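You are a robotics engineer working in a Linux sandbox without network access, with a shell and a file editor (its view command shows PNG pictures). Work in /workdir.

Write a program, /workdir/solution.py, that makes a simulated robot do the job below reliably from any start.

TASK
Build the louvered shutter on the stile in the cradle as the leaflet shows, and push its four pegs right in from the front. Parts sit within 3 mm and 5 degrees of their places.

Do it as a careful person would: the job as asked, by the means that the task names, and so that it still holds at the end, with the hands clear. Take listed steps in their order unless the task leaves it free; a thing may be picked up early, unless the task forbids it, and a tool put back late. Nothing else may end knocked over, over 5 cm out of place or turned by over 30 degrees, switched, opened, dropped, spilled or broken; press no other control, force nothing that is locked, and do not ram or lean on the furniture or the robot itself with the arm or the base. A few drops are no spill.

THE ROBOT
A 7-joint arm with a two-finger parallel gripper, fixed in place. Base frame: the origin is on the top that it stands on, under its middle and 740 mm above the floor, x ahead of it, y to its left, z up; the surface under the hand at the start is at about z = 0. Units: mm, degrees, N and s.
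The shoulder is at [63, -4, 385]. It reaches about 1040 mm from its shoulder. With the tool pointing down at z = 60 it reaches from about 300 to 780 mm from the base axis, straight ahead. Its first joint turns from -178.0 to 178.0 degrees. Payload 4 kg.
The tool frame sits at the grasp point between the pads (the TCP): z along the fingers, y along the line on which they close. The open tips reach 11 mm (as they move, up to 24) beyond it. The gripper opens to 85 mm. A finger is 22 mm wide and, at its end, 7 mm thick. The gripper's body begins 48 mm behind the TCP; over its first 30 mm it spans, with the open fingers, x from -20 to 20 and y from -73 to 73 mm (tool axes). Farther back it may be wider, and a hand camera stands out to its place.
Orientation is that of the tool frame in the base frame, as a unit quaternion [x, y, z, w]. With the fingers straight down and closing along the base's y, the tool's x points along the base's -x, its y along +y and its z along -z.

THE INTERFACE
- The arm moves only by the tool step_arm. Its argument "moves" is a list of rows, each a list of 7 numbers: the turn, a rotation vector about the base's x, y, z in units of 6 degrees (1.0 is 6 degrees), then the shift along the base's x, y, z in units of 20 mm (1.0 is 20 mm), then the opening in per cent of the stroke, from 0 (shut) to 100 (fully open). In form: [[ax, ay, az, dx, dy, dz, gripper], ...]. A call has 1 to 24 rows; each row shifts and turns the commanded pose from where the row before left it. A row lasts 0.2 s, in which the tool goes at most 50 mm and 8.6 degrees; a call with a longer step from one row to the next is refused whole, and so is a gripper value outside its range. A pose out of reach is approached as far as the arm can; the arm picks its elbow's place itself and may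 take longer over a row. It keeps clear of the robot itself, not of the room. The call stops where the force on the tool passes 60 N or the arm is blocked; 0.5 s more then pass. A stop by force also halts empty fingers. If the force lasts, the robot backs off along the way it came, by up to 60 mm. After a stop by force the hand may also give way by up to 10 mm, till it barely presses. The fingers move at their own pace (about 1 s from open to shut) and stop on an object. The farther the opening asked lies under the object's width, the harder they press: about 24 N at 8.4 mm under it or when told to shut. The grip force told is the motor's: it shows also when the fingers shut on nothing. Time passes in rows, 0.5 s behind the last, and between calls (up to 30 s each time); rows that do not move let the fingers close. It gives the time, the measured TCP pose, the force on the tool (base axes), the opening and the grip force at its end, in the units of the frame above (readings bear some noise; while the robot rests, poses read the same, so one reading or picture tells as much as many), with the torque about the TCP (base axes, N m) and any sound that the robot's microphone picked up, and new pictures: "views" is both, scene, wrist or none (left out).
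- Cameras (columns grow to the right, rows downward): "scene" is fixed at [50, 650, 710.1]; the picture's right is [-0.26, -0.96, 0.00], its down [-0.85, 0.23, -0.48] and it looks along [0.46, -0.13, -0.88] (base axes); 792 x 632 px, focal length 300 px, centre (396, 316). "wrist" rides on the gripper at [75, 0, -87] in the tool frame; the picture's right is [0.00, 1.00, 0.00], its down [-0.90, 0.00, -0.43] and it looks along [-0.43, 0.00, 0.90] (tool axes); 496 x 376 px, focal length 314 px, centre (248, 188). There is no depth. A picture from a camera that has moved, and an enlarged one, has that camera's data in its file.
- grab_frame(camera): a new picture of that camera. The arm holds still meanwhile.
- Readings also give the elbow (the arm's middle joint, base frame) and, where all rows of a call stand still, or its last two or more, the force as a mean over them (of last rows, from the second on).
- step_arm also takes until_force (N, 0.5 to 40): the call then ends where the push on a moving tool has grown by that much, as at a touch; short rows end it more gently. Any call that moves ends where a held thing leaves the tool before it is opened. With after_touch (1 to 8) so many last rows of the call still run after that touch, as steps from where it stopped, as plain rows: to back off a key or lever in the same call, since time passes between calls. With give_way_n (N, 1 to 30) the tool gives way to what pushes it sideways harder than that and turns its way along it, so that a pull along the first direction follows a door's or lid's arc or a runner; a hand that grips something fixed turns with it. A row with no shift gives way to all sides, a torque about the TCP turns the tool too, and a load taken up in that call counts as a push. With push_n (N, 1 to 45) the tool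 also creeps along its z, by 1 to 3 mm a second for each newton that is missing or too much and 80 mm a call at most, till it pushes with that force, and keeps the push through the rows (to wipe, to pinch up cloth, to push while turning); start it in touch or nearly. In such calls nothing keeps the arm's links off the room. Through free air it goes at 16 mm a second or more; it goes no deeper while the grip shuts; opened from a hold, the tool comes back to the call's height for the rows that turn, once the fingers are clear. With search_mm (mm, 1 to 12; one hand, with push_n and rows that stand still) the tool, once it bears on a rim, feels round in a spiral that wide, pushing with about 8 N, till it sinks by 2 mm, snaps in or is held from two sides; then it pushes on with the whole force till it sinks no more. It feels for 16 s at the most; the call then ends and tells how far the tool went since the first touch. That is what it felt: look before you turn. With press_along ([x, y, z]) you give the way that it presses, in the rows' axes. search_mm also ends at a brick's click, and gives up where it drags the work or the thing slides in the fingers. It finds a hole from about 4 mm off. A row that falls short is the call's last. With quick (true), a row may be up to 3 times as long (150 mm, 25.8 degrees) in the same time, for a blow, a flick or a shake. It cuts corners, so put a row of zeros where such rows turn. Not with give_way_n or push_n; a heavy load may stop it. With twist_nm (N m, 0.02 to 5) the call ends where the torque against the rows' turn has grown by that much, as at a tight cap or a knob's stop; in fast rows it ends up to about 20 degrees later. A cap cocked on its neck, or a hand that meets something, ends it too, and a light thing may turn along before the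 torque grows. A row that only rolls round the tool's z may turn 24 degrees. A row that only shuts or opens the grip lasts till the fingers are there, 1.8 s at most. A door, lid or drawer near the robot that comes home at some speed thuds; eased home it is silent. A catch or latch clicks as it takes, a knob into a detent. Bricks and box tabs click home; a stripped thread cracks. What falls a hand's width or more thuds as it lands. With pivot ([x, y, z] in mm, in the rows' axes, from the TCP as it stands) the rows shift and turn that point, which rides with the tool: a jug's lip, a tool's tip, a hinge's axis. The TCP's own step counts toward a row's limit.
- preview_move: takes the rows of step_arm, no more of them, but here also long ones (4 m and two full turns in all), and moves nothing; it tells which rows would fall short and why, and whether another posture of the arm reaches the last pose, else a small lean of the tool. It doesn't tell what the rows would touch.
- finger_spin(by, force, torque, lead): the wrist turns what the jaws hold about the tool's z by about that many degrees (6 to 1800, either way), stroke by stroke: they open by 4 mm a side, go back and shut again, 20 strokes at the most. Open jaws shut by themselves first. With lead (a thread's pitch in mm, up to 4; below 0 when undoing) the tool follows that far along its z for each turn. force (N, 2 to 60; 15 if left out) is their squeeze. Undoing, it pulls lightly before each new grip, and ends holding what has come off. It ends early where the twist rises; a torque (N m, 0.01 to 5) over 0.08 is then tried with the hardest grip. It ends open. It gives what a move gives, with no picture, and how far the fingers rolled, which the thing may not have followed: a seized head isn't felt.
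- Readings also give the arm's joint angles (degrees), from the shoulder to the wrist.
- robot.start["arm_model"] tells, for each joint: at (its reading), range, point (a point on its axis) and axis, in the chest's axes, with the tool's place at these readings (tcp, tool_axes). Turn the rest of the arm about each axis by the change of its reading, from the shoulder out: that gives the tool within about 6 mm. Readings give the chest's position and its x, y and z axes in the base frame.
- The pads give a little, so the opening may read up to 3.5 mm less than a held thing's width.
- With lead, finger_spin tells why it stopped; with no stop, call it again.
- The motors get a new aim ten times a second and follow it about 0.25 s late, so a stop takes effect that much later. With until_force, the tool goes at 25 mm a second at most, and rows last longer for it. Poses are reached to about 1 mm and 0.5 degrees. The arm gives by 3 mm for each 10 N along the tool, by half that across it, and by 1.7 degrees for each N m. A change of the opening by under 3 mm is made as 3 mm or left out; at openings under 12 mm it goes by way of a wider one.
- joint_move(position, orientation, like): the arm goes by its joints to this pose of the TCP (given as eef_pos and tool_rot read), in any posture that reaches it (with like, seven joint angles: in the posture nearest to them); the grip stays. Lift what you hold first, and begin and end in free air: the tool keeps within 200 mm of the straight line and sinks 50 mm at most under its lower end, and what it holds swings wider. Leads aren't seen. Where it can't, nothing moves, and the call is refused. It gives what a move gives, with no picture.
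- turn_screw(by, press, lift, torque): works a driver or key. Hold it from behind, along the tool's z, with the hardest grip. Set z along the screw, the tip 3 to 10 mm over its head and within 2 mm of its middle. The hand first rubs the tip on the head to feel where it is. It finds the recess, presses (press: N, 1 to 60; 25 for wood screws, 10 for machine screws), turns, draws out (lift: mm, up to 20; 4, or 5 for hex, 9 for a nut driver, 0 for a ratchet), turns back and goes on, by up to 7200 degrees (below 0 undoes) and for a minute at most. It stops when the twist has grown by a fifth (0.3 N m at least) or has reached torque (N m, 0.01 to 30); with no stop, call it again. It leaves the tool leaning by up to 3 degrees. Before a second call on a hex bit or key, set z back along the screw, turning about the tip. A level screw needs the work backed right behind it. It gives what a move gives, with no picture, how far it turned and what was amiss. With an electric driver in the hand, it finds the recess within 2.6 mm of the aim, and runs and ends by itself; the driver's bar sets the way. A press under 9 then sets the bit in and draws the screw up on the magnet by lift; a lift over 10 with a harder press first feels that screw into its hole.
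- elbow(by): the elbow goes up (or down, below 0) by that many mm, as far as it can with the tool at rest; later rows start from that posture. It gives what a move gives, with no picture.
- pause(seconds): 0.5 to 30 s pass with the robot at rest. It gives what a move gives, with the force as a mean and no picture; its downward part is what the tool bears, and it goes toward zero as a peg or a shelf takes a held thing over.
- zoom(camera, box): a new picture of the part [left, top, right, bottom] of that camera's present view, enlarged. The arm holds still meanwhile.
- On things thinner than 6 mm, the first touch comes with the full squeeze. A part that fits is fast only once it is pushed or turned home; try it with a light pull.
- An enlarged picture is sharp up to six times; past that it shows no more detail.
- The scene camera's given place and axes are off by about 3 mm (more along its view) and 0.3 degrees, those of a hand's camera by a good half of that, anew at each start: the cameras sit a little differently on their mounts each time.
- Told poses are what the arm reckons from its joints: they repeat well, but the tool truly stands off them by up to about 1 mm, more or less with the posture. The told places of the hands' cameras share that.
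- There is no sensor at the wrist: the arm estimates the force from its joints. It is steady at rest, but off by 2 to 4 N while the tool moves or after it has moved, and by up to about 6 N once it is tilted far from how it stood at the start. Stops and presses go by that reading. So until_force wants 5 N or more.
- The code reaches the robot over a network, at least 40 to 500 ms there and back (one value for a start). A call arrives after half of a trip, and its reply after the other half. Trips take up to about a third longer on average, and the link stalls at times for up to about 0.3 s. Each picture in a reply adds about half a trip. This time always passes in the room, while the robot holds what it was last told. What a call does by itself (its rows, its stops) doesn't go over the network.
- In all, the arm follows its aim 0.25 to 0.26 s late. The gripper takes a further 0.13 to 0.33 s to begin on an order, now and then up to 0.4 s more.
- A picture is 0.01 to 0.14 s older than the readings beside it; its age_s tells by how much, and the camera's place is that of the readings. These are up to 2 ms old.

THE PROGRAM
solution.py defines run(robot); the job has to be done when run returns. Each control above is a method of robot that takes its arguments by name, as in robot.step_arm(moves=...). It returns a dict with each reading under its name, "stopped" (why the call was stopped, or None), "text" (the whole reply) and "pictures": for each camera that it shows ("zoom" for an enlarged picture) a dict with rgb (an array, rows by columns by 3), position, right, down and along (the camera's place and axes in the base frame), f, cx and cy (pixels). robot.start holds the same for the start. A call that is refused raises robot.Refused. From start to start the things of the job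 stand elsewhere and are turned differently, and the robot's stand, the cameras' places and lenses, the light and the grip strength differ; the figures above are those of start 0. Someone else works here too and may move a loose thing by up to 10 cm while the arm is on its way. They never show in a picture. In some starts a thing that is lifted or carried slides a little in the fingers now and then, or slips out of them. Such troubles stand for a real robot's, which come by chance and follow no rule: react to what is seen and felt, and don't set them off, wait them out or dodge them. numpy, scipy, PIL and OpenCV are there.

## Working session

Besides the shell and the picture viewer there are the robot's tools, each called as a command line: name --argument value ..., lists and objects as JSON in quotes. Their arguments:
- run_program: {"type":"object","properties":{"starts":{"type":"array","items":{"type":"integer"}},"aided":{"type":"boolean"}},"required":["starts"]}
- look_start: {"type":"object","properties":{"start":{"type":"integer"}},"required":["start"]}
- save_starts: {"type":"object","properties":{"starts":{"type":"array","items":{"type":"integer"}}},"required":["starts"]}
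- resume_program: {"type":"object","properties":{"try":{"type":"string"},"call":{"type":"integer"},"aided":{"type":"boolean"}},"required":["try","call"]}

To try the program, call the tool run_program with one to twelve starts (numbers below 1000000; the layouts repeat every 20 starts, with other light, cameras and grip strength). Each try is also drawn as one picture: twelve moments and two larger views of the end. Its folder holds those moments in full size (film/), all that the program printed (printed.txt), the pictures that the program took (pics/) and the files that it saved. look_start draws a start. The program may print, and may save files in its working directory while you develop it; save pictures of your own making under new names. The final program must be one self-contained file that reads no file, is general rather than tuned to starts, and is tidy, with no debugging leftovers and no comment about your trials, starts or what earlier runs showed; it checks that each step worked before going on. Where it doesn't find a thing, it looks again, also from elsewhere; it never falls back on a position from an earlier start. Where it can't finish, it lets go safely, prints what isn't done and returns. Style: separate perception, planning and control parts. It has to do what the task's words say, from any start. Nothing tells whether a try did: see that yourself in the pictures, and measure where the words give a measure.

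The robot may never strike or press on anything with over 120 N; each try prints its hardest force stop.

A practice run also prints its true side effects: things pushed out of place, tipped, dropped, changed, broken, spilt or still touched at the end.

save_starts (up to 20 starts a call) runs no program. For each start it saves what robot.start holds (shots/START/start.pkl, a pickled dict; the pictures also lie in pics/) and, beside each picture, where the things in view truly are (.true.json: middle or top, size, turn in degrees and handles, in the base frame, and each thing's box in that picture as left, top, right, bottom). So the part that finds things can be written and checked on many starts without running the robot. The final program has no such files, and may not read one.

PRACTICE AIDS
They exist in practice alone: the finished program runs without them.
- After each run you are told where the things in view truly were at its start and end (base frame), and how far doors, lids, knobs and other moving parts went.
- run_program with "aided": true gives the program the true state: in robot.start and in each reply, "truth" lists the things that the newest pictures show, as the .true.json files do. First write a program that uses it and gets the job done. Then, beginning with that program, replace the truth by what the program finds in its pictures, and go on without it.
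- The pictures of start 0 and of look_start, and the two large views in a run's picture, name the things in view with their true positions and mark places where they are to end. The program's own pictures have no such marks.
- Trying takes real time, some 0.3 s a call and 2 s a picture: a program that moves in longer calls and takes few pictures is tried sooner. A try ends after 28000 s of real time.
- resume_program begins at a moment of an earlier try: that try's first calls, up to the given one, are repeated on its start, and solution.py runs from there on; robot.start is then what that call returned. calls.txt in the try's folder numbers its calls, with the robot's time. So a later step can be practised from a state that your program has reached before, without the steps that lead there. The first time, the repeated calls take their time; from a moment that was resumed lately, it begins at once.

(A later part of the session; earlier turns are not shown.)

```bash
cd /workdir; grep -n "upper stile\|lower_stile\|fit_stile" runs/049_start87/log.txt | head -50; echo; awk '/upper stile/{f=1} f' runs/049_start87/log.txt | head -90; cat dev/hook.py
```

```text
37:[94 216] fit built upper stile [-0.65 -0.01  0.19] rv [ 0.    0.   -0.04] sup 0.89 end 0.66 n 138
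53:[131 290] fit built upper stile [-0.65 -0.14  0.22] rv [ 0.    0.   -0.05] sup 0.93 end 0.79 n 143
69:[167 361] fit built upper stile [-0.24  0.47  0.85] rv [ 0.    0.   -0.03] sup 0.94 end 0.97 n 51
86:[204 435] fit built upper stile [-0.62  0.43  0.78] rv [ 0.    0.   -0.01] sup 1.00 end 1.00 n 52
103:[244 515] fit built upper stile [-1.4  -0.64 -0.2 ] rv [ 0.    0.   -0.04] sup 0.87 end 0.60 n 141
119:[283 590] fit built upper stile [-0.73 -0.16  0.08] rv [ 0.    0.   -0.04] sup 0.97 end 1.00 n 37
135:[320 665] fit built upper stile [-0.98 -0.38  0.21] rv [ 0.    0.   -0.02] sup 0.98 end 1.00 n 61
151:[359 748] fit built upper stile [ 0.05 -0.63 -0.48] rv [0.   0.   0.03] sup 0.85 end 1.00 n 56
167:[398 821] fit built upper stile [-0.   -0.91 -0.29] rv [ 0.    0.   -0.05] sup 0.97 end 1.00 n 29
178:[423 874] ===== upper stile
189:[433 900] fit lying upper stile [ 0.61  0.56 -0.  ] rv [ 0.    0.   -0.02] sup 1.00 end 1.00 n 353
192:[439 914] fit held upper stile [-0.04  0.84 -0.92] rv [-0.23 -0.09 -0.04] sup 0.98 end 1.00 n 118
194:[441 917] fit held upper stile [-0.05  0.45  1.35] rv [-0.06 -0.28  0.13] sup 0.98 end 1.00 n 118
199:[451 941] lower_stile 8.1
203:[455 946] lower_stile 11.7
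207:[459 952] lower_stile 11.3
208:[464 961] fit held upper stile [-0.05  0.42 -0.51] rv [-0.13  1.8  -0.21] sup 1.00 end 1.00 n 119
210:[466 964] fit held upper stile [-0.03 -0.26  0.02] rv [ 0.23 -0.02  0.14] sup 0.99 end 1.00 n 118
216:[477 990] lower_stile 19.3
220:[481 995] lower_stile 18.3
223:[484 998] lower_stile 18.2
224:[485 1000] PRINT upper stile: the upper stile does not go on
225:[487 1001] fit held upper stile [-0.06 -0.14  0.1 ] rv [ 0.02 -3.38  0.23] sup 1.00 end 1.00 n 119
226:[490 1007] fit held upper stile [-0.04  0.4   0.66] rv [-0.27 -0.13 -0.17] sup 0.99 end 1.00 n 118
231:[502 1030] fit lying upper stile [-5.22 -1.49  0.  ] rv [0.   0.   0.09] sup 0.06 end 0.09 n 25
232:[502 1030] PRINT upper stile: the upper stile is not where it was
235:[524 1081] stray upper stile [445. 264.  45.] 3 None
236:[531 1101] stray upper stile [457. 183.  10.] 3 None
237:[537 1124] stray upper stile [454. 108.  10.] 3 None
238:[543 1154] fit lying upper stile [ 0.45  8.7  -1.04] rv [-0.81  0.02 -0.78] sup 0.61 end 0.09 n 119
239:[543 1154] stray upper stile [439. -12.  45.] 3 ('[ 317.26 -396.41   21.63] rv [-125.67    1.46    0.71]', array([ 1.  , -0.01, -0.02]), array([ 0.  ,  0.81, -0.58]))
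241:[545 1168] survey [('upper stile', [317.0, -396.0, 22.0])] missing []
252:[548 1174] turnplan upper stile 3 [ 371.87 -179.9    23.4 ] rv [-33.33 -19.25  57.85]
253:[557 1200] fit lying upper stile [-0.15  2.43  1.52] rv [0.03 0.18 4.65] sup 0.21 end 0.12 n 79
254:[557 1200] PRINT upper stile: the upper stile is not where it was
257:[580 1255] fit lying upper stile [ 0.43 -1.98  0.13] rv [-0.02 -0.01 -0.6 ] sup 0.65 end 0.94 n 68
258:[580 1255] stray upper stile [ 317. -396.    0.] 3 ('[ 201.72 -201.67  243.81] rv [-122.45   21.77 -106.67]', array([ 0.13, -0.38,  0.92]), array([ 0.99,  0.04, -0.13]))
260:[582 1264] survey [('upper stile', [202.0, -202.0, 244.0])] missing []
262:[597 1296] fit lying upper stile [-3.52  1.74  0.03] rv [0.17 1.2  3.25] sup 0.18 end 0.24 n 75
263:[597 1296] PRINT upper stile: the upper stile is not where it was
267:[621 1351] stray upper stile [ 202. -202.    0.] 3 None
269:[630 1374] fit lying upper stile [-0.1  -0.29  0.25] rv [ 1.16 -0.06 -0.07] sup 0.58 end 0.60 n 312
270:[630 1374] stray upper stile [151. -57.  10.] 3 ('[163.23  68.14  62.28] rv [ 4.86 -7.91 90.15]', array([-0.01,  0.99,  0.14]), array([-0.03, -0.14,  0.99]))
271:[630 1374] survey [('upper stile', [163.0, 68.0, 62.0])] missing []
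282:[633 1388] turnplan upper stile 0 None
283:[633 1388] dragplan upper stile None
284:[633 1388] PRINT upper stile: no way to take the upper stile
287:[656 1446] fit lying upper stile [-0.02 -0.05  0.05] rv [ 0.03 -0.03 -0.02] sup 0.66 end 0.66 n 335
288:[656 1446] stray upper stile [163.  68.   0.] 3 ('[163.11  64.16  38.53] rv [ 4.06 -1.86 90.03]', array([-0.  ,  1.  ,  0.07]), array([ 0.02, -0.07,  1.  ]))
289:[656 1446] survey [('upper stile', [163.0, 64.0, 39.0])] missing []

[94 216] fit built upper stile [-0.65 -0.01  0.19] rv [ 0.    0.   -0.04] sup 0.89 end 0.66 n 138
[96 220] feel 0.5 err [-0.1  0.2  0.4] F [-0.8 -1.7  4.5] T [0.16, -0.37, 0.25]
[97 221] opening 40.0 -> 40.0 grip 0.1
[103 237] fit lying slat [ 0.4  -1.35  0.  ] rv [ 0.    0.   -0.19] sup 0.91 end 0.76 n 112
[104 240] feel 0.2 err [-0.3  0.2 -0. ] F [1.8 0.9 3.2] T [0.46, -0.22, 0.13]
[105 242] opening 0 -> 31.9 grip 32.8
[111 257] fit held slat [-0.49  1.31 -0.01] rv [-0.07  0.92  0.56] sup 0.91 end 1.00 n 84
[113 259] fit held slat [ 0.35  0.47 -0.32] rv [ 0.03 -0.78 -0.18] sup 1.00 end 1.00 n 70
[113 259] fit built lower stile [1.31 0.04 0.29] rv [-0.   -0.    0.09] sup 0.96 end 1.00 n 66
[116 264] feel 0.7 err [-0.3  0.1  0.5] F [ 1.7 -2.3  3.2] T [0.71, -0.01, 0.02]
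[117 266] opening 37.0 -> 36.8 grip 0.0
[119 267] ===== slat 3
[122 273] fit lying slat [ 0.2  -1.06  0.  ] rv [-0.    0.    0.03] sup 0.98 end 0.96 n 120
[123 276] feel 0.3 err [ 1.  -0.1  0.3] F [0.9 0.2 2.7] T [-0.01, 0.07, 0.2]
[124 278] opening 0 -> 31.9 grip 33.2
[131 290] fit held slat [-1.08  1.    0.6 ] rv [0.12 0.36 0.49] sup 1.00 end 1.00 n 92
[131 290] fit built upper stile [-0.65 -0.14  0.22] rv [ 0.    0.   -0.05] sup 0.93 end 0.79 n 143
[133 293] feel -0.3 err [-0.2  0.1  0. ] F [ 2.4 -2.2  2.8] T [0.13, 0.19, 0.2]
[134 295] opening 40.0 -> 40.0 grip 0.1
[140 310] fit lying slat [ 0.07 -1.01 -0.  ] rv [ 0.    0.   -0.28] sup 0.94 end 0.84 n 116
[141 314] feel -0.1 err [-0.  -0.3  0.2] F [0.5 0.6 1.7] T [0.28, -0.11, 0.38]
[142 315] opening 0 -> 31.9 grip 33.0
[148 330] fit held slat [ 0.07  1.05 -0.11] rv [-0.14  0.39  0.17] sup 0.97 end 0.97 n 88
[150 332] fit held slat [-0.53  0.53  0.16] rv [-0.19 -0.31 -0.01] sup 1.00 end 1.00 n 70
[150 332] fit built lower stile [ 1.22 -0.02  0.58] rv [ 0.   -0.    0.14] sup 0.94 end 1.00 n 68
[153 337] feel 0.6 err [-0.3  0.3  0.7] F [1.5 0.  3.2] T [0.08, 0.17, 0.17]
[154 339] opening 37.0 -> 36.8 grip 0.0
[156 340] ===== slat 4
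[160 349] fit lying slat [-0.56  0.85  0.  ] rv [-0.    0.   -0.06] sup 1.00 end 1.00 n 70
[161 352] feel 0.3 err [ 0.3 -0.3  0.2] F [-0.5 -2.6  2.7] T [0.29, -0.43, 0.17]
[162 354] opening 0 -> 31.9 grip 32.5
[167 361] fit held slat [ 1.93 -1.17  1.41] rv [-0.3  -0.51 -0.6 ] sup 0.98 end 0.95 n 51
[167 361] fit built upper stile [-0.24  0.47  0.85] rv [ 0.    0.   -0.03] sup 0.94 end 0.97 n 51
[169 365] feel 0.3 err [-0.1 -0.2  0.4] F [1.3 0.  1.7] T [-0.11, 0.16, 0.22]
[170 367] opening 40.0 -> 40.0 grip 0.1
[175 381] fit lying slat [-0.43  0.46  0.  ] rv [ 0.    0.   -0.14] sup 0.98 end 0.96 n 121
[176 384] feel -0.5 err [ 0.1  0.2 -0.3] F [1.2 0.7 2.1] T [-0.36, 0.04, 0.21]
[177 386] opening 0 -> 31.9 grip 32.5
[184 401] fit held slat [-0.3   1.29  0.22] rv [-0.08 -0.24 -0.06] sup 0.90 end 0.83 n 83
[186 403] fit held slat [ 0.53 -0.11  0.17] rv [-0.02  0.28  0.01] sup 1.00 end 1.00 n 70
[186 403] fit built lower stile [ 1.14 -0.47  1.  ] rv [ 0.   -0.    0.19] sup 0.92 end 1.00 n 68
[189 408] STOP stopped in row 4: the force on the tool changed by as much as was asked; the commanded pose now lies on the row's line, as far along as the tool got F [2.8, -1.8, 0.8]
[190 410] feel 0.3 err [-0.3  0.3  0.3] F [ 1.6 -3.1  2.3] T [0.59, -0.09, -0.03]
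[191 411] opening 37.0 -> 36.8 grip 0.1
[193 413] ===== slat 5
[196 420] fit lying slat [-0.35  1.16  0.  ] rv [ 0.   -0.    0.01] sup 1.00 end 1.00 n 70
[197 423] feel 0.8 err [ 0.2 -0.5  0.5] F [ 1.5 -2.4  0.3] T [0.23, 0.16, -0.02]
[198 425] opening 0 -> 31.9 grip 33.3
[204 435] fit held slat [ 1.74 -0.27  1.29] rv [ 0.08 -0.35 -0.18] sup 0.98 end 0.94 n 49
[204 435] fit built upper stile [-0.62  0.43  0.78] rv [ 0.    0.   -0.01] sup 1.00 end 1.00 n 52
[206 438] feel 0.6 err [-0.   0.2  0.4] F [ 1.5 -0.4  2.8] T [0.16, 0.26, 0.25]
[207 440] opening 40.0 -> 40.0 grip 0.1
[212 454] fit lying slat [-1.39  0.96  0.  ] rv [ 0.    0.   -0.31] sup 0.99 end 0.98 n 122
[213 457] feel 0.2 err [ 0.6  0.3 -0.2] F [-0.2 -1.   0.1] T [-0.04, -0.05, 0.26]
[214 459] opening 0 -> 31.9 grip 32.6
[221 475] fit held slat [-0.08  0.63 -1.17] rv [-0.01 -1.04 -0.62] sup 0.84 end 0.74 n 79
[223 477] fit held slat [ 0.86 -0.62  0.88] rv [-0.19  0.89 -0.07] sup 1.00 end 1.00 n 70
[223 477] fit built lower stile [ 0.71 -0.77  0.78] rv [ 0.   -0.    0.16] sup 0.95 end 1.00 n 71
[226 482] feel 0.4 err [0.2 0.5 0.6] F [ 1.5 -3.9  4.9] T [0.51, 0.12, 0.08]
[227 484] opening 37.0 -> 36.8 grip 0.1
[229 486] ===== slat 6
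[232 492] fit lying slat [ 1.51 -0.11 -0.  ] rv [-0.    0.    0.08] sup 1.00 end 1.00 n 123
[236 499] fit lying slat [ 0.69 -0.35  0.  ] rv [-0.    0.    0.01] sup 0.91 end 0.76 n 112
[237 502] feel 0.2 err [-0.5 -0.5  0.2] F [ 0.  -2.1  1.1] T [0.29, -0.13, -0.05]
[238 504] opening 0 -> 31.9 grip 33.0
[244 515] fit held slat [1.05 0.81 0.16] rv [-0.02  1.66  0.17] sup 0.99 end 0.97 n 90
[244 515] fit built upper stile [-1.4  -0.64 -0.2 ] rv [ 0.    0.   -0.04] sup 0.87 end 0.60 n 141
[246 519] feel 0.3 err [-0.1  0.5  0.3] F [ 0.4 -1.5  2.7] T [0.07, -0.07, 0.23]
[247 520] opening 40.0 -> 40.8 grip 0.0
[253 536] fit lying slat [ 5.18 -0.92  0.  ] rv [ 0.    0.   -0.05] sup 0.93 end 0.80 n 114
[255 540] feel 0.2 err [-0.2 -0.1 -0. ] F [1.  1.  1.9] T [0.43, -0.04, 0.06]
[256 541] opening 0 -> 31.9 grip 32.6
[263 558] fit held slat [-0.24  2.09 -0.31] rv [-0.23  0.59  0.98] sup 0.98 end 1.00 n 91
[265 560] fit held slat [-0.34 -0.19  0.21] rv [ 0.12 -0.2  -0.05] sup 1.00 end 1.00 n 70
[265 560] fit built lower stile [ 0.72 -0.46  0.56] rv [-0.   -0.    0.13] sup 0.96 end 1.00 n 73
[268 565] feel 0.5 err [0.7 0.4 0.5] F [ 2.2 -2.7  5.7] T [0.46, 0.22, -0.09]
[269 566] opening 37.0 -> 36.8 grip 0.1
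[271 568] ===== slat 7
[274 573] fit lying slat [-0.22  0.36  0.  ] rv [ 0.   -0.    0.07] sup 1.00 end 1.00 n 63
[275 576] feel 0.5 err [ 0.4 -0.2  0.2] F [-0.2 -2.8  1.2] T [0.48, 0.0, 0.03]
[276 578] opening 0 -> 31.9 grip 32.9
[283 590] fit held slat [ 1.77 -0.74  0.81] rv [ 0.   -0.04 -0.2 ] sup 0.98 end 0.94 n 48
[283 590] fit built upper stile [-0.73 -0.16  0.08] rv [ 0.    0.   -0.04] sup 0.97 end 1.00 n 37
[285 594] feel 0.0 err [ 0.1 -0.2 -0. ] F [ 0.2 -2.2  0.1] T [0.24, -0.02, 0.17]
[286 596] opening 40.0 -> 40.0 grip 0.0
[291 610] fit lying slat [1.7  0.49 0.  ] rv [ 0.    0.   -0.16] sup 0.82 end 0.51 n 101
[292 613] feel 0.0 err [ 0.5 -0.4 -0.2] F [-0.1 -0.6  1.1] T [-0.17, -0.07, 0.34]
[293 615] opening 0 -> 31.9 grip 33.1
[300 631] fit held slat [-1.25  0.19  0.09] rv [-0.26  0.3  -0.64] sup 0.98 end 1.00 n 89
[302 633] fit held slat [-1.18  0.57 -0.16] rv [-0.07 -0.27  0.12] sup 1.00 end 1.00 n 70
# ---- development hooks: logging, checkpoints
import traceback
KINDS={k.name:k for k in (UPPER_STILE,RAIL,SLAT,PEG,LOWER_STILE)}
class Proxy:
    def __init__(s,r,n=0): s.r=r; s.start=r.start; s.n=n; s.t=r.start['time']; s.last=None; s.Refused=r.Refused
    def __getattr__(s,name):
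        f=getattr(s.r,name)
        def g(**k):
            s.n+=1
            try: out=f(**k)
            except s.r.Refused as e: log('REFUSED',name,str(e)[:200]); raise
            if name=='joint_move' and (VERB or np.abs(np.array(out['joint angles'])-k['like']).max()>12): log('jm',np.round(k['like']),np.round(out['joint angles']))
            pass; s.t=out.get('time',s.t) or s.t; s.last=out
            if name=='elbow': log('ELBOW',k,out['joint angles'],out['eef_pos'])
            if name in('grab_frame','zoom'): s.lastpic=s.n
            if out.get('stopped'): log('STOP',out['stopped'][:150],'F',out.get('ft_force'))
            for line in out.get('text','').split('\n'):
                if 'sound' in line.lower() or 'heard' in line.lower(): log('SOUND',line[:200])
            return out
        return g
PX=None; B=None; LOGF=None
def log(*a):
    global LOGF
    if LOGF is None: LOGF=open('log.txt','w')
    print('[%d %.0f]'%(PX.n,PX.t),*a,file=LOGF,flush=True)
def wrap(cls,name,after):
    f=getattr(cls,name) if cls else globals()[name]
    def g(*a,**k):
        r=f(*a,**k); after(r,*a,**k); return r
    setattr(cls,name,g) if cls else globals().__setitem__(name,g)
def logfit(tag):
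    def after(fit,views,*a,**k):
        if len(views)>3 and tag=='lying': return
        guess={'lying':lambda:a[1],'held':lambda:a[1]@a[0].pose,'built':lambda:a[0].pose}[tag]()
        kind=a[0] if tag=='lying' else a[0].kind
        log('fit',tag,kind.name,pp(fit.pose,guess),'sup %.2f end %.2f n %d'%(fit.support,fit.end_support,fit.count))
        try: Image.fromarray(fit_image(fit)).save('f%03d_%s_%s.jpg'%(PX.n,tag,kind.name.split()[0]),quality=88)
        except Exception as e: log('draw',e)
    return after
if 'NOHOOK' not in globals():
    wrap(None,'fit_lying',logfit('lying')); wrap(None,'fit_held',logfit('held')); wrap(None,'fit_placed',logfit('built'))
    wrap(Arm,'feel',lambda r,s,goal,*a,**k: log('feel',round(r,1),'err',(s.pose.p-goal.p).round(1),'F',s.force,'T',s.reading['wrist_torque']))
    wrap(Arm,'travel',lambda r,s,goal,*a,**k: log('travel',goal.p.round(),'err',(s.pose.p-goal.p).round(1),'q',s.joints.round().astype(int)) if np.linalg.norm(s.pose.p-goal.p)>1.5 or VERB else None)
    wrap(Arm,'set_opening',lambda r,s,o: log('opening',round(o,1),'->',r,'grip',s.reading['grip_force']))
    wrap(None,'find_stray',lambda r,views,kind,table,spot,*a: log('stray',kind.name,spot.round(),len(views),r and (pp(r.pose),r.pose.x.round(2),r.pose.z.round(2))))
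    wrap(None,'right_way_round',lambda r,views,part,ob: log('flank',len(views),r.z.round(1),[(round(f.support,2),f.count) for f in (Fit(views,part.kind,r@quarter_turns(c),(1,2,2,2,1,1),obstacles=ob) for c in (0,2))]))
    wrap(Lookout,'survey',lambda r,s: log('survey',[(p.kind.name,p.pose.p.round().tolist()) for p in s.world.loose if p.stray],'missing',[k.name for k in s.missing()]))
    wrap(Lookout,'measure_peg',lambda r,s,*a: log('gap',round(r,1)))
    wrap(None,'is_in_place',lambda r,*a: r or log('NOT IN PLACE'))
    _pg=peg_gap
    def peg_gap(views,seat,stile,ob):
        S=lambda x:(x.centres,x.halves,x.axes)
        pickle.dump(dict(views=[(v.rgb.astype(np.uint8),P2(v.camera),v.f,v.centre,v.clear.astype(np.uint8)) for v in views],kind=stile.kind.name,table=P2(seat),spot=P2(stile.pose),known=S(ob),ground=S(ob)),open('gap%d.pkl'%PX.n,'wb'))
        return _pg(views,seat,stile,ob)
    wrap(Builder,'poke_peg',lambda r,s,*a: log('poke',round(r,1)))
    wrap(Builder,'pinch_peg',lambda r,s,*a: log('pinch',round(r,1)))
    wrap(Builder,'lower_stile',lambda r,s,*a: log('lower_stile',round(r,1)))
    wrap(Handling,'drag',lambda r,s,p: log('dragplan',p.kind.name,r and (r[0].p.round(),r[0].z.round(2),np.round(r[1]))))
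    wrap(Handling,'turn_over',lambda r,s,p: log('turnplan',p.kind.name,p.side,r and pp(r[1])))
    _init=Trip.__init__
    def _trip(s,planner,start,joints,goal,opening,held):
        global TRIP
        TRIP=(P2(start),joints,P2(goal),opening); _init(s,planner,start,joints,goal,opening,held)
    Trip.__init__=_trip
    def _chk(r,s,seat):
        part=s.world.built[-1]
        if part.kind is not PEG: log('check'); fit_placed([s.arm.view()],part,s.world.solid(part))
    if 'CHECK' in globals(): wrap(Builder,'let_go',_chk)
    _fs=find_stray
    def find_stray(views,kind,table,spot,known,ground):
        S=lambda x:(x.centres,x.halves,x.axes)
        pickle.dump(dict(views=[(v.rgb.astype(np.uint8),P2(v.camera),v.f,v.centre,v.clear.astype(np.uint8)) for v in views],kind=kind.name,table=table,spot=spot,known=S(known),ground=S(ground)),open('stray%d.pkl'%PX.n,'wb'))
        return _fs(views,kind,table,spot,known,ground)
TRIP=None
VERB=False
def P2(p): return None if p is None else (p.p,p.R)
def dump(b,name):
    w,a=b.world,b.arm
    parts=lambda L:[(p.kind.name,P2(p.pose)) for p in L]
    strays=[p.stray for p in w.loose]
    d=dict(n=PX.n,trip=TRIP,strays=strays,fix={k:(v.centres,v.halves,v.axes) for k,v in w.fixtures.items()},loose=parts(w.loose),built=parts(w.built),stile=P2(w.stile),outline=w.table_outline,
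      aim=P2(a.aim),opening=a.opening,mount=P2(a.mount),held=parts([a.held]) if a.held else None,hw=a.held_width,grip=a.grip and (P2(a.grip.pose),P2(a.grip.closed),a.grip.width,a.grip.opening),table=b.lookout.table,
      start={k:v for k,v in START.items() if k!='pictures'}|{'pictures':{'wrist':START['pictures']['wrist']}})
    pickle.dump(d,open('ck_%s.pkl'%name.replace(' ',''),'wb'))
def restore(robot,path):
    global START
    d=pickle.load(open(path,'rb')); now=robot.start; START=robot.start=d['start']; robot.n=d['n']
    b=Builder(robot); w,a=b.world,b.arm; parts=lambda L:[Part(KINDS[n],Pose(*p)) for n,p in L]
    w.fixtures={k:Solid(*v) for k,v in d['fix'].items() if k!='table'}; w.loose=parts(d['loose']); w.built=parts(d['built']); w.stile=Pose(*d['stile']); w.table_outline=d['outline']
    a.aim=Pose(*d['aim']); a.opening=d['opening']; a.mount=Pose(*d['mount']); a.held=parts(d['held'])[0] if d['held'] else None; a.held_width=d['hw']; b.lookout.table=d['table']
    for p,f in zip(w.loose,d.get('strays',[])): p.stray=f
    a.reading=now if 'eef_pos' in now and 'joint angles' in now else robot.pause(seconds=0.5)
    return b
RESUME=None; UNTIL=None; AFTER=None
_print=print
def print(*a,**k):
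    _print(*a,**k)
    if 'file' not in k and PX is not None:
        log('PRINT',*a)
        if B is not None and B.world.built: dump(B,'fail%d'%PX.n)
def run(robot):
    global PX,B,START
    PX=robot=Proxy(robot); START=robot.start
    B=builder=restore(robot,RESUME[0]) if RESUME else Builder(robot)
    steps=builder.steps(); names=[n for n,_ in steps]
    try:
        for name,step in steps[names.index(RESUME[1]) if RESUME else 0:names.index(UNTIL) if UNTIL else None]:
            log('=====',name)
            if builder.world.stile is not None: dump(builder,name)
            if not builder.attempt(name,step): print('FAILED at',name); break
        else:
            dump(builder,'end')
            if AFTER: AFTER(builder)
        if not UNTIL: builder.withdraw()
    except Exception: print(traceback.format_exc())
    print('calls',PX.n,'time',PX.t)

if 'NOHOOK' not in globals():
    _ws=wood_share
    def wood_share(view,slat,table):
        r=_ws(view,slat,table); log('wood',round(float(r),2),'seen',int(view.shows(slat.pose(np.linspace(-62,-12,21)[:,None]*EX)).sum())); return r
```

```bash
cd /workdir; cat src/b_parts.py
```

```text
# -----------------------------------------------------------------------------
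# The hand, in the tool frame, and the robot's stand, in the base frame.

def tip_reach(opening):
    """How far the fingertips reach beyond the TCP; they move on arcs."""
    return np.sqrt(57.15 ** 2 - (opening / 2 - 5.5) ** 2) - 32.65


def strut(start, end, half_x, half_y):
    """A box that runs between two (y, z) points of the tool's middle plane."""
    start, end = np.array([0, *start], float), np.array([0, *end], float)
    axes = axes_from(end - start, np.cross(end - start, EX))
    return Solid((start + end) / 2, [half_x, half_y, np.linalg.norm(end - start) / 2], axes)


def finger_solids(opening):
    """The two fingers' ends, and their links."""
    gap, tip = opening / 2, tip_reach(opening)
    end = Solid.box((-11, 11), (gap, gap + 7), (tip - 37.5, tip))
    end += Solid.box((-7.5, 7.5), (gap + 6, gap + 13.5), (tip - 40, tip - 5))
    links = strut((gap + 8, tip - 9), (gap + 26, tip - 52), 7.5, 5)
    links += Solid.box((-14, 14), (gap, gap + 31), (tip - 60, tip - 41))
    links += strut((gap + 25, tip - 54), (53 + opening / 6, -84), 17, 7)
    links += strut((gap + 7, tip - 47), (13, -75), 19, 6)
    opposite = Pose(axes=turn(180 * EZ))
    return end + end.at(opposite), links + links.at(opposite)


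PALM = (Solid.box((-20, 20), (-60, 60), (-95, -70)) + Solid.box((-20, 20), (-25, 25), (-70, -48))
        + Solid.box((-38, 38), (-22, 22), (-170, -88)) + Solid.box((-25, 25), (-42, 42), (-170, -80))
        + Solid.box((-57, -30), (-18, 18), (-125, -83)) + Solid.box((30, 78), (-46, 46), (-172, -135)))
LENS = Pose([75.0, 0.0, -87.0], turn(-25.5 * EY))
HAND_CAMERA = Solid.box((-13, 13), (-13, 13), (-26, 1)).at(LENS)
STAND = (Solid.box((-90, 120), (-130, 190), (78, 100)) + Solid.box((-100, 100), (-100, 100), (0, 80))
         + Solid.box((12, 108), (-48, 48), (100, 440)) + Solid.box((-85, -25), (110, 190), (100, 900)))
UNDER_STAND = Solid.box((-90, 120), (-130, 190), (0, 100))  # Its plate juts out over the table.


def hand_solid(opening):
    return sum(finger_solids(opening), Solid())


@functools.lru_cache(maxsize=None)
def hand_skin(opening):
    ends, links = finger_solids(opening)
    return np.vstack([ends.skin(5.0), links.skin(10.0), (PALM + HAND_CAMERA).skin(20.0)])


# -----------------------------------------------------------------------------
# The parts. Each has its origin in its middle (a peg: in the middle of its head),
# x along it (a peg: toward its tip), and z up as it lies on the table.

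SLOT_X, SLOT_ANGLE, SLOT_DEPTH = (np.arange(10) - 4.5) * 29.0, 35.0, 12.0
MORTISE_X, PEG_HOLE_DEPTH, PEG_HEAD = np.array([-172.0, 172.0]), 17.0, 18.0


class Pattern:
    """How a thing is told from above, on a map with cells of some size at one of some levels.

    `face` and `around` are rectangles (x0, x1, y0, y1) that do and don't have its colour.
    """

    def __init__(self, colour, levels, face, around, cell=3.0, reversible=True):
        self.colour, self.levels, self.face, self.around = colour, levels, face, around
        self.cell, self.reversible = cell, reversible


class Kind:
    """A kind of part: how many there are, its shape and its look.

    After any of the quarter turns about its length that are `alike`, it is the same as before.
    """

    def __init__(self, name, count, alike, solid, outline, pattern):
        self.name, self.count, self.alike = name, count, alike
        self.solid, self.outline, self.pattern = solid, outline, pattern
        self.half = solid.halves[0]
        self.width = 2 * self.half[1]
        self.skin = solid.skin(8.0)
        self.length = np.ptp(self.skin[:, 0])
        self.underside = self.skin[self.skin[:, 2] < 0]


def quarter_turns(count):
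    return Pose(axes=turn(90 * count * EX))


def centred(half_x, half_y, half_z):
    return Solid.box((-half_x, half_x), (-half_y, half_y), (-half_z, half_z))


def margins(x0, x1, half_y, gap=2.0, width=5.0):
    """Four strips round a rectangle."""
    return [(x0, x1, half_y + gap, half_y + gap + width), (x0, x1, -half_y - gap - width, -half_y - gap),
            (x0 - gap - width, x0 - gap, -half_y, half_y), (x1 + gap, x1 + gap + width, -half_y, half_y)]


def stile_outline(up):
    """A stile with its slots facing up (1) or down (-1)."""
    outline = Outline.bar((-195, 15, 18), (195, 15, 18), bevel=0.8)
    if up > 0:
        outline = outline.where(outline.points[:, 2] > 5)
    for x in MORTISE_X:
        for side in (-1, 1):
            centre = np.array([x, 15 * side, up * (18 - PEG_HOLE_DEPTH)])
            outline += Outline.hole(centre, 3.45 * side * EZ, 3.45 * EX)
    return outline


def slotted_face(up):
    outline = Outline()
    for x in SLOT_X:
        outline += Outline.hole(np.array([x, 0, 18 * up]), 16.35 * heading(SLOT_ANGLE),
                                3.3 * up * heading(SLOT_ANGLE + 90))
    for x in MORTISE_X:
        outline += Outline.hole(np.array([x, 0, 18 * up]), 14.35 * EX, 5.3 * up * EY)
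    return outline


def slot_patches():
    """Small squares that lie within the slots and mortises."""
    spots = [x * EX + step * heading(SLOT_ANGLE) for x in SLOT_X for step in np.linspace(-13, 13, 7)]
    spots += [(x + step) * EX for x in MORTISE_X for step in np.linspace(-11, 11, 12)]
    return [(x - 1.8, x + 1.8, y - 1.8, y + 1.8) for x, y, _ in spots]


def rail_outline():
    outline = Outline.bar((-62, 22.5, 15), (62, 22.5, 15), bevel=0.8)
    outline += Outline.bar((-89, 12.5, 3.5), (-87.5, 14, 5), (87.5, 14, 5), (89, 12.5, 3.5))
    for x in (-62 - PEG_HOLE_DEPTH, 62 + PEG_HOLE_DEPTH):
        for side in (-1, 1):
            outline += Outline.hole(np.array([x, 0, 5 * side]), 3.8 * side * EX, 3.8 * EY)
    return outline


LOWER_STILE = Kind("lower stile", 1, [0], centred(195, 15, 18), stile_outline(1) + slotted_face(1),
                   Pattern("bright", [54], [(-194, 194, -14, 14)], slot_patches()))
UPPER_STILE = Kind("upper stile", 1, [0], centred(195, 15, 18), stile_outline(-1) + slotted_face(-1),
                   Pattern("cream", [28], [(-193, 193, -12, 12), (-193, -180, -12, 12), (180, 193, -12, 12)],
                           margins(-195, 195, 15, gap=7)))
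RAIL = Kind("rail", 2, [0, 2], centred(62, 22.5, 15) + centred(89, 14, 5), rail_outline(),
            Pattern("cream", [22], [(-60, 60, -20, 20), (62, 86, -12, 12), (-86, -62, -12, 12)],
                    margins(-89, 89, 22.5, gap=6)))
SLAT = Kind("slat", 10, [0, 2], centred(73.5, 16, 3),
            Outline.bar((-73.5, 14.5, 1.5), (-72, 16, 3), (72, 16, 3), (73.5, 14.5, 1.5)),
            Pattern("yellow", [16, 5, 40], [(-72, 72, -15, 15)], margins(-73.5, 73.5, 16)))
PEG = Kind("peg", 4, [0, 1, 2, 3], centred(7, 8, 8) + Solid.box((-11, 35), (-3, 3), (-3, 3)),
           Outline.bar((-11, 3, 3), (-7, 8, 8), (7, 8, 8)) + Outline.bar((0, 3, 3), (33.5, 3, 3), (35, 1.5, 1.5)),
           Pattern("brown", [9, 27], [(-8, 6, -7, 7), (8, 34, -2.5, 2.5)],
                   margins(-11, 35, 8, gap=4) + [(13, 35, 6, 11), (13, 35, -11, -6)], 2.0, False))

TABLE = Solid.box((-2000, 2000), (-2000, 2000), (-500, 0))

# The cradle, with the two sticks that are fixed beside it, in the lower stile's frame: -y is the front.
CRADLE = sum([Solid.box((-215, 215), (-40, 40), (-36, -18)), Solid.box((-211, 211), (-16, 16), (-18, -6))]
             + [Solid.box((x - 25, x + 25), (-33, 33), (-18, 8)) for x in (-100, 100)]
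             + [Solid.box((-341, 281), (y - 6.5, y + 6.5), (-36, -24)) for y in (-113, -193)], Solid())

# The leaflet on its stand, from the middle of its lower edge; it leans toward y.
LEAFLET = (Solid.box((-218, 218), (-5, 12), (0, 315)).at(Pose(axes=turn(-30 * EX)))
           + Solid.box((-218, 218), (100, 190), (0, 180)))
LEAFLET_FOOT = Pattern("white", [0], [(-208, 208, 3, 12)],
                       [(-208, 208, -12, -3), (218, 232, 0, 8), (-232, -218, 0, 8)], reversible=False)


class Part:
    """A part of some kind at a pose. A `stray` one was dropped or moved, and may lie on others."""

    def __init__(self, kind, pose, stray=False):
        self.kind, self.pose, self.stray = kind, pose, stray

    @property
    def solid(self):
        return self.kind.solid.at(self.pose)

    @property
    def side(self):
        """The number of quarter turns about the part's length that brings its z nearest to straight up."""
        return int(np.argmax([(self.pose @ quarter_turns(count)).z[2] for count in range(4)]))

    def stances(self):
        """The poses that describe this part equally well, with the same side up."""
        return [self.pose, self.pose.reversed()] if self.kind.pattern.reversible else [self.pose]

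    def lies_like(self, pose, slack):
        """Whether both ends of the part are that near to where they would be at the pose."""
        probes = np.array([[1, 1, 0], [-1, -1, 0]]) * [self.kind.length / 2, self.kind.half[1], 0]
        return any(np.abs(stance(probes) - pose(probes)).max() < slack for stance in self.stances())


def on_table(kind, pose):
    """The pose moved up or down until the part touches the table."""
    return pose.shifted(-pose(kind.skin)[:, 2].min() * EZ)


def settled(kind, pose, ground):
    """The pose in which a part rests on the ground's solids when laid at this place and bearing."""
    level = Pose(pose.p * [1, 1, 0], turn(bearing(pose.x) * EZ))
    points = kind.underside
    inset = points - np.clip(points, -3.0, 3.0)
    lifts = ground.near(level.p, 220).top_under(level(inset), 70.0) - points[:, 2]
    planes = ConvexHull(np.vstack([np.column_stack([points[:, :2], lifts]), -100 * EZ])).equations
    planes = planes[planes[:, 2] > 0.01]
    heights = -planes[:, 3] / planes[:, 2]
    best = np.argmin(heights - 0.1 * planes[:, 2])
    return level @ Pose(heights[best] * EZ, axes_from(planes[best, :3], np.cross(planes[best, :3], EX)))
```

```bash
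cd /workdir; sed -n 178,232p runs/049_start87/log.txt | cut -c1-230; ls runs/049_start87 | head -100 | tr '\n' ' '; ls runs/049_start87/pics | tr '\n' ' ' | tail -c 2500
```

```text
[423 874] ===== upper stile
[426 879] wood 1.0 seen 21
[426 879] wood 1.0 seen 21
[426 879] wood 1.0 seen 21
[426 879] wood 1.0 seen 21
[426 879] wood 1.0 seen 21
[426 879] wood 1.0 seen 21
[426 879] wood 1.0 seen 21
[426 879] wood 1.0 seen 21
[426 879] wood 1.0 seen 21
[426 879] wood 1.0 seen 21
[433 900] fit lying upper stile [ 0.61  0.56 -0.  ] rv [ 0.    0.   -0.02] sup 1.00 end 1.00 n 353
[434 902] feel 0.1 err [-0.1 -0.7  0. ] F [ 1.5 -2.4  2. ] T [0.29, 0.19, 0.04]
[435 904] opening 0 -> 30.0 grip 32.9
[439 914] fit held upper stile [-0.04  0.84 -0.92] rv [-0.23 -0.09 -0.04] sup 0.98 end 1.00 n 118
[439 914] fit built rail [-0.2   1.04 -0.32] rv [-0.04  0.    0.  ] sup 0.93 end 0.92 n 65
[441 917] fit held upper stile [-0.05  0.45  1.35] rv [-0.06 -0.28  0.13] sup 0.98 end 1.00 n 118
[441 917] fit built rail [-0.23  0.44 -0.65] rv [-0.02  0.    0.  ] sup 0.93 end 0.94 n 79
[450 939] STOP stopped in row 11: the force on the tool changed by as much as was asked; the commanded pose now lies on the row's line, as far along as the tool got F [1.5, 0.3, 3.2]
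[451 941] STOP stopped in row 3: the force on the tool changed by as much as was asked; the commanded pose now lies on the row's line, as far along as the tool got F [1.4, 1.7, -1.1]
[451 941] feel 10.1 err [-0.7  0.9 10.2] F [ 1.4  1.7 -1.1] T [-0.28, 0.12, 0.21]
[451 941] lower_stile 8.1
[454 945] STOP stopped in row 4: the force on the tool changed by as much as was asked; the commanded pose now lies on the row's line, as far along as the tool got F [0.8, -0.5, 0.8]
[455 946] STOP stopped in row 3: the force on the tool changed by as much as was asked; the commanded pose now lies on the row's line, as far along as the tool got F [1.7, -0.5, 3.8]
[455 946] feel 13.7 err [-1.   0.6 14.5] F [ 1.7 -0.5  3.8] T [0.26, 0.35, 0.09]
[455 946] lower_stile 11.7
[458 950] STOP stopped in row 4: the force on the tool changed by as much as was asked; the commanded pose now lies on the row's line, as far along as the tool got F [0.5, 0.6, 0.8]
[459 952] STOP stopped in row 3: the force on the tool changed by as much as was asked; the commanded pose now lies on the row's line, as far along as the tool got F [2.4, 1.2, 1.1]
[459 952] feel 13.4 err [-1.1  0.6 12.5] F [2.4 1.2 1.1] T [-0.01, 0.32, 0.0]
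[459 952] lower_stile 11.3
[464 961] fit held upper stile [-0.05  0.42 -0.51] rv [-0.13  1.8  -0.21] sup 1.00 end 1.00 n 119
[464 961] fit built rail [-0.26  0.81 -0.44] rv [-0.04  0.    0.  ] sup 0.92 end 0.91 n 73
[466 964] fit held upper stile [-0.03 -0.26  0.02] rv [ 0.23 -0.02  0.14] sup 0.99 end 1.00 n 118
[466 964] fit built rail [-0.41  0.79 -0.67] rv [-0.02  0.    0.  ] sup 0.91 end 0.91 n 91
[475 986] STOP stopped in row 5: the force on the tool changed by as much as was asked; the commanded pose now lies on the row's line, as far along as the tool got F [0.5, -0.3, -2.1]
[476 988] STOP stopped in row 5: the force on the tool changed by as much as was asked; the commanded pose now lies on the row's line, as far along as the tool got F [1.8, -0.8, -0.1]
[477 990] STOP stopped in row 3: the force on the tool changed by as much as was asked; the commanded pose now lies on the row's line, as far along as the tool got F [2.9, -0.1, -1.5]
[477 990] feel 21.3 err [-0.3  0.2 21.1] F [ 2.9 -0.1 -1.5] T [0.12, 0.27, 0.07]
[477 990] lower_stile 19.3
[480 993] STOP stopped in row 3: the force on the tool changed by as much as was asked; the commanded pose now lies on the row's line, as far along as the tool got F [2.5, -1.6, 0.8]
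[481 995] STOP stopped in row 3: the force on the tool changed by as much as was asked; the commanded pose now lies on the row's line, as far along as the tool got F [3.7, -1.4, 2.1]
[481 995] feel 20.2 err [ 0.4  0.3 24.4] F [ 3.7 -1.4  2.1] T [-0.11, 0.4, -0.05]
[481 995] lower_stile 18.3
[484 998] STOP stopped in row 3: the force on the tool changed by as much as was asked; the commanded pose now lies on the row's line, as far along as the tool got F [0.7, -3.0, 4.4]
[484 998] feel 20.2 err [-1.4 -1.4 22.9] F [ 0.7 -3.   4.4] T [0.02, 0.1, 0.21]
[484 998] lower_stile 18.2
[485 1000] PRINT upper stile: the upper stile does not go on
[487 1001] fit held upper stile [-0.06 -0.14  0.1 ] rv [ 0.02 -3.38  0.23] sup 1.00 end 1.00 n 119
[490 1007] fit held upper stile [-0.04  0.4   0.66] rv [-0.27 -0.13 -0.17] sup 0.99 end 1.00 n 118
[492 1012] feel -0.4 err [0.4 0.  0.1] F [1.9 1.1 0.7] T [0.18, 0.26, 0.07]
[493 1013] opening 38.0 -> 37.6 grip 0.3
[494 1014] SOUND heard: thud, thud
[495 1018] SOUND heard: thud
[502 1030] fit lying upper stile [-5.22 -1.49  0.  ] rv [0.   0.   0.09] sup 0.06 end 0.09 n 25
[502 1030] PRINT upper stile: the upper stile is not where it was
calls.txt ck_fail485.pkl ck_fail502.pkl ck_fail557.pkl ck_fail597.pkl ck_fail633.pkl ck_fail658.pkl ck_fail692.pkl ck_fail715.pkl ck_fail740.pkl ck_fail773.pkl ck_fail775.pkl ck_rail1.pkl ck_rail2.pkl ck_slat1.pkl ck_slat10.pkl ck_slat2.pkl ck_slat3.pkl ck_slat4.pkl ck_slat5.pkl ck_slat6.pkl ck_slat7.pkl ck_slat8.pkl ck_slat9.pkl ck_upperstile.pkl f029_lying_rail.jpg f037_held_rail.jpg f039_built_lower.jpg f039_held_rail.jpg f049_lying_rail.jpg f056_held_rail.jpg f058_built_lower.jpg f058_held_rail.jpg f067_lying_slat.jpg f075_held_slat.jpg f077_built_lower.jpg f077_held_slat.jpg f086_lying_slat.jpg f094_built_upper.jpg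 f094_held_slat.jpg f103_lying_slat.jpg f111_held_slat.jpg f113_built_lower.jpg f113_held_slat.jpg f122_lying_slat.jpg f131_built_upper.jpg f131_held_slat.jpg f140_lying_slat.jpg f148_held_slat.jpg f150_built_lower.jpg f150_held_slat.jpg f160_lying_slat.jpg f167_built_upper.jpg f167_held_slat.jpg f175_lying_slat.jpg f184_held_slat.jpg f186_built_lower.jpg f186_held_slat.jpg f196_lying_slat.jpg f204_built_upper.jpg f204_held_slat.jpg f212_lying_slat.jpg f221_held_slat.jpg f223_built_lower.jpg f223_held_slat.jpg f232_lying_slat.jpg f236_lying_slat.jpg f244_built_upper.jpg f244_held_slat.jpg f253_lying_slat.jpg f263_held_slat.jpg f265_built_lower.jpg f265_held_slat.jpg f274_lying_slat.jpg f283_built_upper.jpg f283_held_slat.jpg f291_lying_slat.jpg f300_held_slat.jpg f302_built_lower.jpg f302_held_slat.jpg f311_lying_slat.jpg f320_built_upper.jpg f320_held_slat.jpg f328_lying_slat.jpg f337_held_slat.jpg f339_built_lower.jpg f339_held_slat.jpg f349_lying_slat.jpg f359_built_upper.jpg f359_held_slat.jpg f367_lying_slat.jpg f376_held_slat.jpg f378_built_lower.jpg f378_held_slat.jpg f388_lying_slat.jpg f398_built_upper.jpg f398_held_slat.jpg f406_lying_slat.jpg f415_held_slat.jpg f417_built_lower.jpg t.png 573_wrist.json 573_wrist.png 575_wrist.json 575_wrist.png 577_wrist.json 577_wrist.png 579_wrist.json 579_wrist.png 582_wrist.json 582_wrist.png 584_wrist.json 584_wrist.png 586_wrist.json 586_wrist.png 588_wrist.json 588_wrist.png 590_wrist.json 590_wrist.png 593_wrist.json 593_wrist.png 595_wrist.json 595_wrist.png 597_wrist.json 597_wrist.png 599_wrist.json 599_wrist.png 602_wrist.json 602_wrist.png 605_wrist.json 605_wrist.png 607_wrist.json 607_wrist.png 611_wrist.json 611_wrist.png 618_wrist.json 618_wrist.png 621_wrist.json 621_wrist.png 625_wrist.json 625_wrist.png 628_wrist.json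 628_wrist.png 631_wrist.json 631_wrist.png 633_wrist.json 633_wrist.png 635_wrist.json 635_wrist.png 637_wrist.json 637_wrist.png 643_wrist.json 643_wrist.png 649_wrist.json 649_wrist.png 653_wrist.json 653_wrist.png 658_wrist.json 658_wrist.png 661_wrist.json 661_wrist.png 665_wrist.json 665_wrist.png 668_wrist.json 668_wrist.png 674_wrist.json 674_wrist.png 676_wrist.json 676_wrist.png 678_wrist.json 678_wrist.png 682_wrist.json 682_wrist.png 684_wrist.json 684_wrist.png 687_wrist.json 687_wrist.png 690_wrist.json 690_wrist.png 695_wrist.json 695_wrist.png 698_wrist.json 698_wrist.png 703_wrist.json 703_wrist.png 706_wrist.json 706_wrist.png 708_wrist.json 708_wrist.png 711_wrist.json 711_wrist.png 714_wrist.json 714_wrist.png 716_wrist.json 716_wrist.png 721_wrist.json 721_wrist.png 724_wrist.json 724_wrist.png 728_wrist.json 728_wrist.png 732_wrist.json 732_wrist.png 734_wrist.json 734_wrist.png 736_wrist.json 736_wrist.png 739_wrist.json 739_wrist.png 744_wrist.json 744_wrist.png 746_wrist.json 746_wrist.png 749_wrist.json 749_wrist.png 751_wrist.json 751_wrist.png 756_wrist.json 756_wrist.png 759_wrist.json 759_wrist.png 763_wrist.json 763_wrist.png 767_wrist.json 767_wrist.png 769_wrist.json 769_wrist.png 771_wrist.json 771_wrist.png 773_wrist.json 773_wrist.png 775_wrist.json 775_wrist.png 780_wrist.json 780_wrist.png 783_wrist.json 783_wrist.png 787_wrist.json 787_wrist.png 790_wrist.json 790_wrist.png 792_wrist.json 792_wrist.png 796_wrist.json 796_wrist.png 799_wrist.json 799_wrist.png 801_wrist.json 801_wrist.png 806_wrist.json 806_wrist.png 809_wrist.json 809_wrist.png 813_wrist.json 813_wrist.png 816_wrist.json 816_wrist.png 818_wrist.json 818_wrist.png 821_wrist.json 821_wrist.png 823_wrist.json 823_wrist.png 827_wrist.json 827_wrist.png 830_wrist.json 830_wrist.png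 833_wrist.json 833_wrist.png 835_wrist.json 835_wrist.png 837_wrist.json 837_wrist.png 
```

```bash
cd /workdir; tail -25 runs/049_start85/log.txt | cut -c1-230; cat runs/049_start85/printed.txt | tail -30; cat dev/trip.py
```

```text
    if not self.porter.check_hold(view):
           ~~~~~~~~~~~~~~~~~~~~~~^^^^^^
  File "solution.py", line 2140, in check_hold
    fit = fit_held([view], arm.held, arm.pose, self.world.solid())
  File "solution.py", line 2512, in g
    r=f(*a,**k); after(r,*a,**k); return r
  File "solution.py", line 740, in fit_held
    fits.append(Fit(views, held.kind, guess, freedom, (4.0, 1.5, 0.7), obstacles, contrast=contrast))
                ~~~^^^^^^^^^^^^^^^^^^^^^^^^^^^^^^^^^^^^^^^^^^^^^^^^^^^^^^^^^^^^^^^^^^^^^^^^^^^^^^^^^
  File "solution.py", line 580, in __init__
    self.matches = [EdgeMatches(view, kind, self.pose, reach, obstacles, **look) for view in views]
                    ~~~~~~~~~~~^^^^^^^^^^^^^^^^^^^^^^^^^^^^^^^^^^^^^^^^^^^^^^^^^
  File "solution.py", line 517, in __init__
    outline = outline.where(view.shows(pose(outline.points), obstacles + kind.solid.at(pose)))
                            ~~~~~~~~~~^^^^^^^^^^^^^^^^^^^^^^^^^^^^^^^^^^^^^^^^^^^^^^^^^^^^^^^
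  File "solution.py", line 499, in shows
    clear = self.sample(self.clear, pixels[None])[0] > 0.99
            ~~~~~~~~~~~^^^^^^^^^^^^^^^^^^^^^^^^^^
  File "solution.py", line 494, in sample
    return cv2.remap(image, grid[..., 0], grid[..., 1], cv2.INTER_LINEAR, borderMode=cv2.BORDER_REPLICATE)
           ~~~~~~~~~^^^^^^^^^^^^^^^^^^^^^^^^^^^^^^^^^^^^^^^^^^^^^^^^^^^^^^^^^^^^^^^^^^^^^^^^^^^^^^^^^^^^^^
cv2.error: OpenCV(4.12.0) /io/opencv/modules/imgproc/src/imgwarp.cpp:1703: error: (-215:Assertion failed) !_map1.empty() in function 'remap'


[447 928] PRINT calls 447 time 928.0
    seen = self.sight_rails(seat)
  File "solution.py", line 2281, in sight_rails
    shifts.append((self.locate(rail, arm.view()).p - rail.pose.p) * [1, 1, 0])
                   ~~~~~~~~~~~^^^^^^^^^^^^^^^^^^
  File "solution.py", line 2202, in locate
    if not self.porter.check_hold(view):
           ~~~~~~~~~~~~~~~~~~~~~~^^^^^^
  File "solution.py", line 2140, in check_hold
    fit = fit_held([view], arm.held, arm.pose, self.world.solid())
  File "solution.py", line 2512, in g
    r=f(*a,**k); after(r,*a,**k); return r
  File "solution.py", line 740, in fit_held
    fits.append(Fit(views, held.kind, guess, freedom, (4.0, 1.5, 0.7), obstacles, contrast=contrast))
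                ~~~^^^^^^^^^^^^^^^^^^^^^^^^^^^^^^^^^^^^^^^^^^^^^^^^^^^^^^^^^^^^^^^^^^^^^^^^^^^^^^^^^
  File "solution.py", line 580, in __init__
    self.matches = [EdgeMatches(view, kind, self.pose, reach, obstacles, **look) for view in views]
                    ~~~~~~~~~~~^^^^^^^^^^^^^^^^^^^^^^^^^^^^^^^^^^^^^^^^^^^^^^^^^
  File "solution.py", line 517, in __init__
    outline = outline.where(view.shows(pose(outline.points), obstacles + kind.solid.at(pose)))
                            ~~~~~~~~~~^^^^^^^^^^^^^^^^^^^^^^^^^^^^^^^^^^^^^^^^^^^^^^^^^^^^^^^
  File "solution.py", line 499, in shows
    clear = self.sample(self.clear, pixels[None])[0] > 0.99
            ~~~~~~~~~~~^^^^^^^^^^^^^^^^^^^^^^^^^^
  File "solution.py", line 494, in sample
    return cv2.remap(image, grid[..., 0], grid[..., 1], cv2.INTER_LINEAR, borderMode=cv2.BORDER_REPLICATE)
           ~~~~~~~~~^^^^^^^^^^^^^^^^^^^^^^^^^^^^^^^^^^^^^^^^^^^^^^^^^^^^^^^^^^^^^^^^^^^^^^^^^^^^^^^^^^^^^^
cv2.error: OpenCV(4.12.0) /io/opencv/modules/imgproc/src/imgwarp.cpp:1703: error: (-215:Assertion failed) !_map1.empty() in function 'remap'


calls 447 time 928.0
import sys,pickle,glob,time
exec(''.join(open(f).read() for f in sorted(glob.glob('/workdir/src/*.py'))))
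KINDS={k.name:k for k in (UPPER_STILE,RAIL,SLAT,PEG,LOWER_STILE)}
def load(path):
    d=pickle.load(open(path,'rb')); w=World(); parts=lambda L:[Part(KINDS[n],Pose(*p)) for n,p in L]
    w.fixtures={k:Solid(*v) for k,v in d['fix'].items()}; w.loose=parts(d['loose']); w.built=parts(d['built']); w.stile=Pose(*d['stile']); w.table_outline=d['outline']
    return d,w,Planner(Kinematics(d['start']),w)
if __name__=='__main__':
    np.set_printoptions(suppress=True,precision=1,linewidth=160)
    d,w,pl=load(sys.argv[1]); s,q,g,o=d['trip']; held=Part(KINDS[sys.argv[2]],Pose(*d['grip'][1]).inverse())
    t0=time.time(); t=Trip(pl,Pose(*s),q,Pose(*g),o,held); print([p(held.pose.p).round().tolist() for p,_ in t.stations()],time.time()-t0)
```

```bash
cd /workdir; ls runs/049_start87/ | grep -E "^f4[3-9]" | tr '\n' ' '; ls runs/049_start87/film; ls runs/049_start87/pics | grep -E "^4[0-9][0-9].*png" | tr '\n' ' '; echo; ls runs/049_start85/pics | grep -E "^4[0-9][0-9].*png" | tr '\n' ' '; ls runs/049_start85/ | grep -E "^f4[3-9]" | tr '\n' ' '; grep -n "" runs/049_start85/log.txt | grep -A16 "===== upper stile" | cut -c1-200; sed -n '/^\[4[34]/p' runs/049_start85/log.txt | head -12 | cut -c1-200
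```

```text
f433_lying_upper.jpg f439_built_rail.jpg f439_held_upper.jpg f441_built_rail.jpg f441_held_upper.jpg f464_built_rail.jpg f464_held_upper.jpg f466_built_rail.jpg f466_held_upper.jpg f487_held_upper.jpg f490_held_upper.jpg 00_0s.png
01_64s.png
02_113s.png
03_195s.png
04_271s.png
05_423s.png
06_594s.png
07_861s.png
08_1012s.png
09_1267s.png
10_1485s.png
11_1757s.png
405_wrist.png 413_wrist.png 423_wrist.png 425_zoom.png 431_wrist.png 435_wrist.png 446_wrist.png 454_wrist.png 464_wrist.png 466_zoom.png 472_wrist.png 475_wrist.png 477_wrist.png 479_wrist.png 482_wrist.png 489_wrist.png 491_wrist.png 
401_wrist.png 405_wrist.png 414_wrist.png 423_wrist.png 432_wrist.png 434_zoom.png 441_wrist.png 444_wrist.png 453_wrist.png 462_wrist.png 471_wrist.png 473_zoom.png 479_wrist.png 482_wrist.png 485_wrist.png 487_wrist.png 490_wrist.png 497_wrist.png f440_lying_upper.jpg 186:[430 887] ===== upper stile
187:[433 892] wood 1.0 seen 21
188:[433 892] wood 1.0 seen 21
189:[433 892] wood 1.0 seen 21
190:[433 892] wood 1.0 seen 21
191:[433 892] wood 1.0 seen 21
192:[433 892] wood 1.0 seen 21
193:[433 892] wood 1.0 seen 21
194:[433 892] wood 1.0 seen 21
195:[433 892] wood 1.0 seen 21
196:[433 892] wood 1.0 seen 21
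197:[440 914] fit lying upper stile [ 1.04 -0.74 -0.  ] rv [ 0.    0.   -0.32] sup 0.70 end 0.94 n 262
198:[441 917] feel 0.3 err [-0.3 -0.1  0.1] F [0.3 0.1 2.1] T [0.09, 0.03, 0.06]
199:[442 919] opening 0 -> 30.1 grip 25.5
200:[447 928] PRINT Traceback (most recent call last):
201:  File "solution.py", line 2593, in run
202:    if not builder.attempt(name,step): print('FAILED at',name); break
[44 125] fit lying rail [-1.03  2.24  0.  ] rv [ 0.    0.   -0.04] sup 0.98 end 0.98 n 224
[430 887] ===== upper stile
[433 892] wood 1.0 seen 21
[433 892] wood 1.0 seen 21
[433 892] wood 1.0 seen 21
[433 892] wood 1.0 seen 21
[433 892] wood 1.0 seen 21
[433 892] wood 1.0 seen 21
[433 892] wood 1.0 seen 21
[433 892] wood 1.0 seen 21
[433 892] wood 1.0 seen 21
[433 892] wood 1.0 seen 21
```

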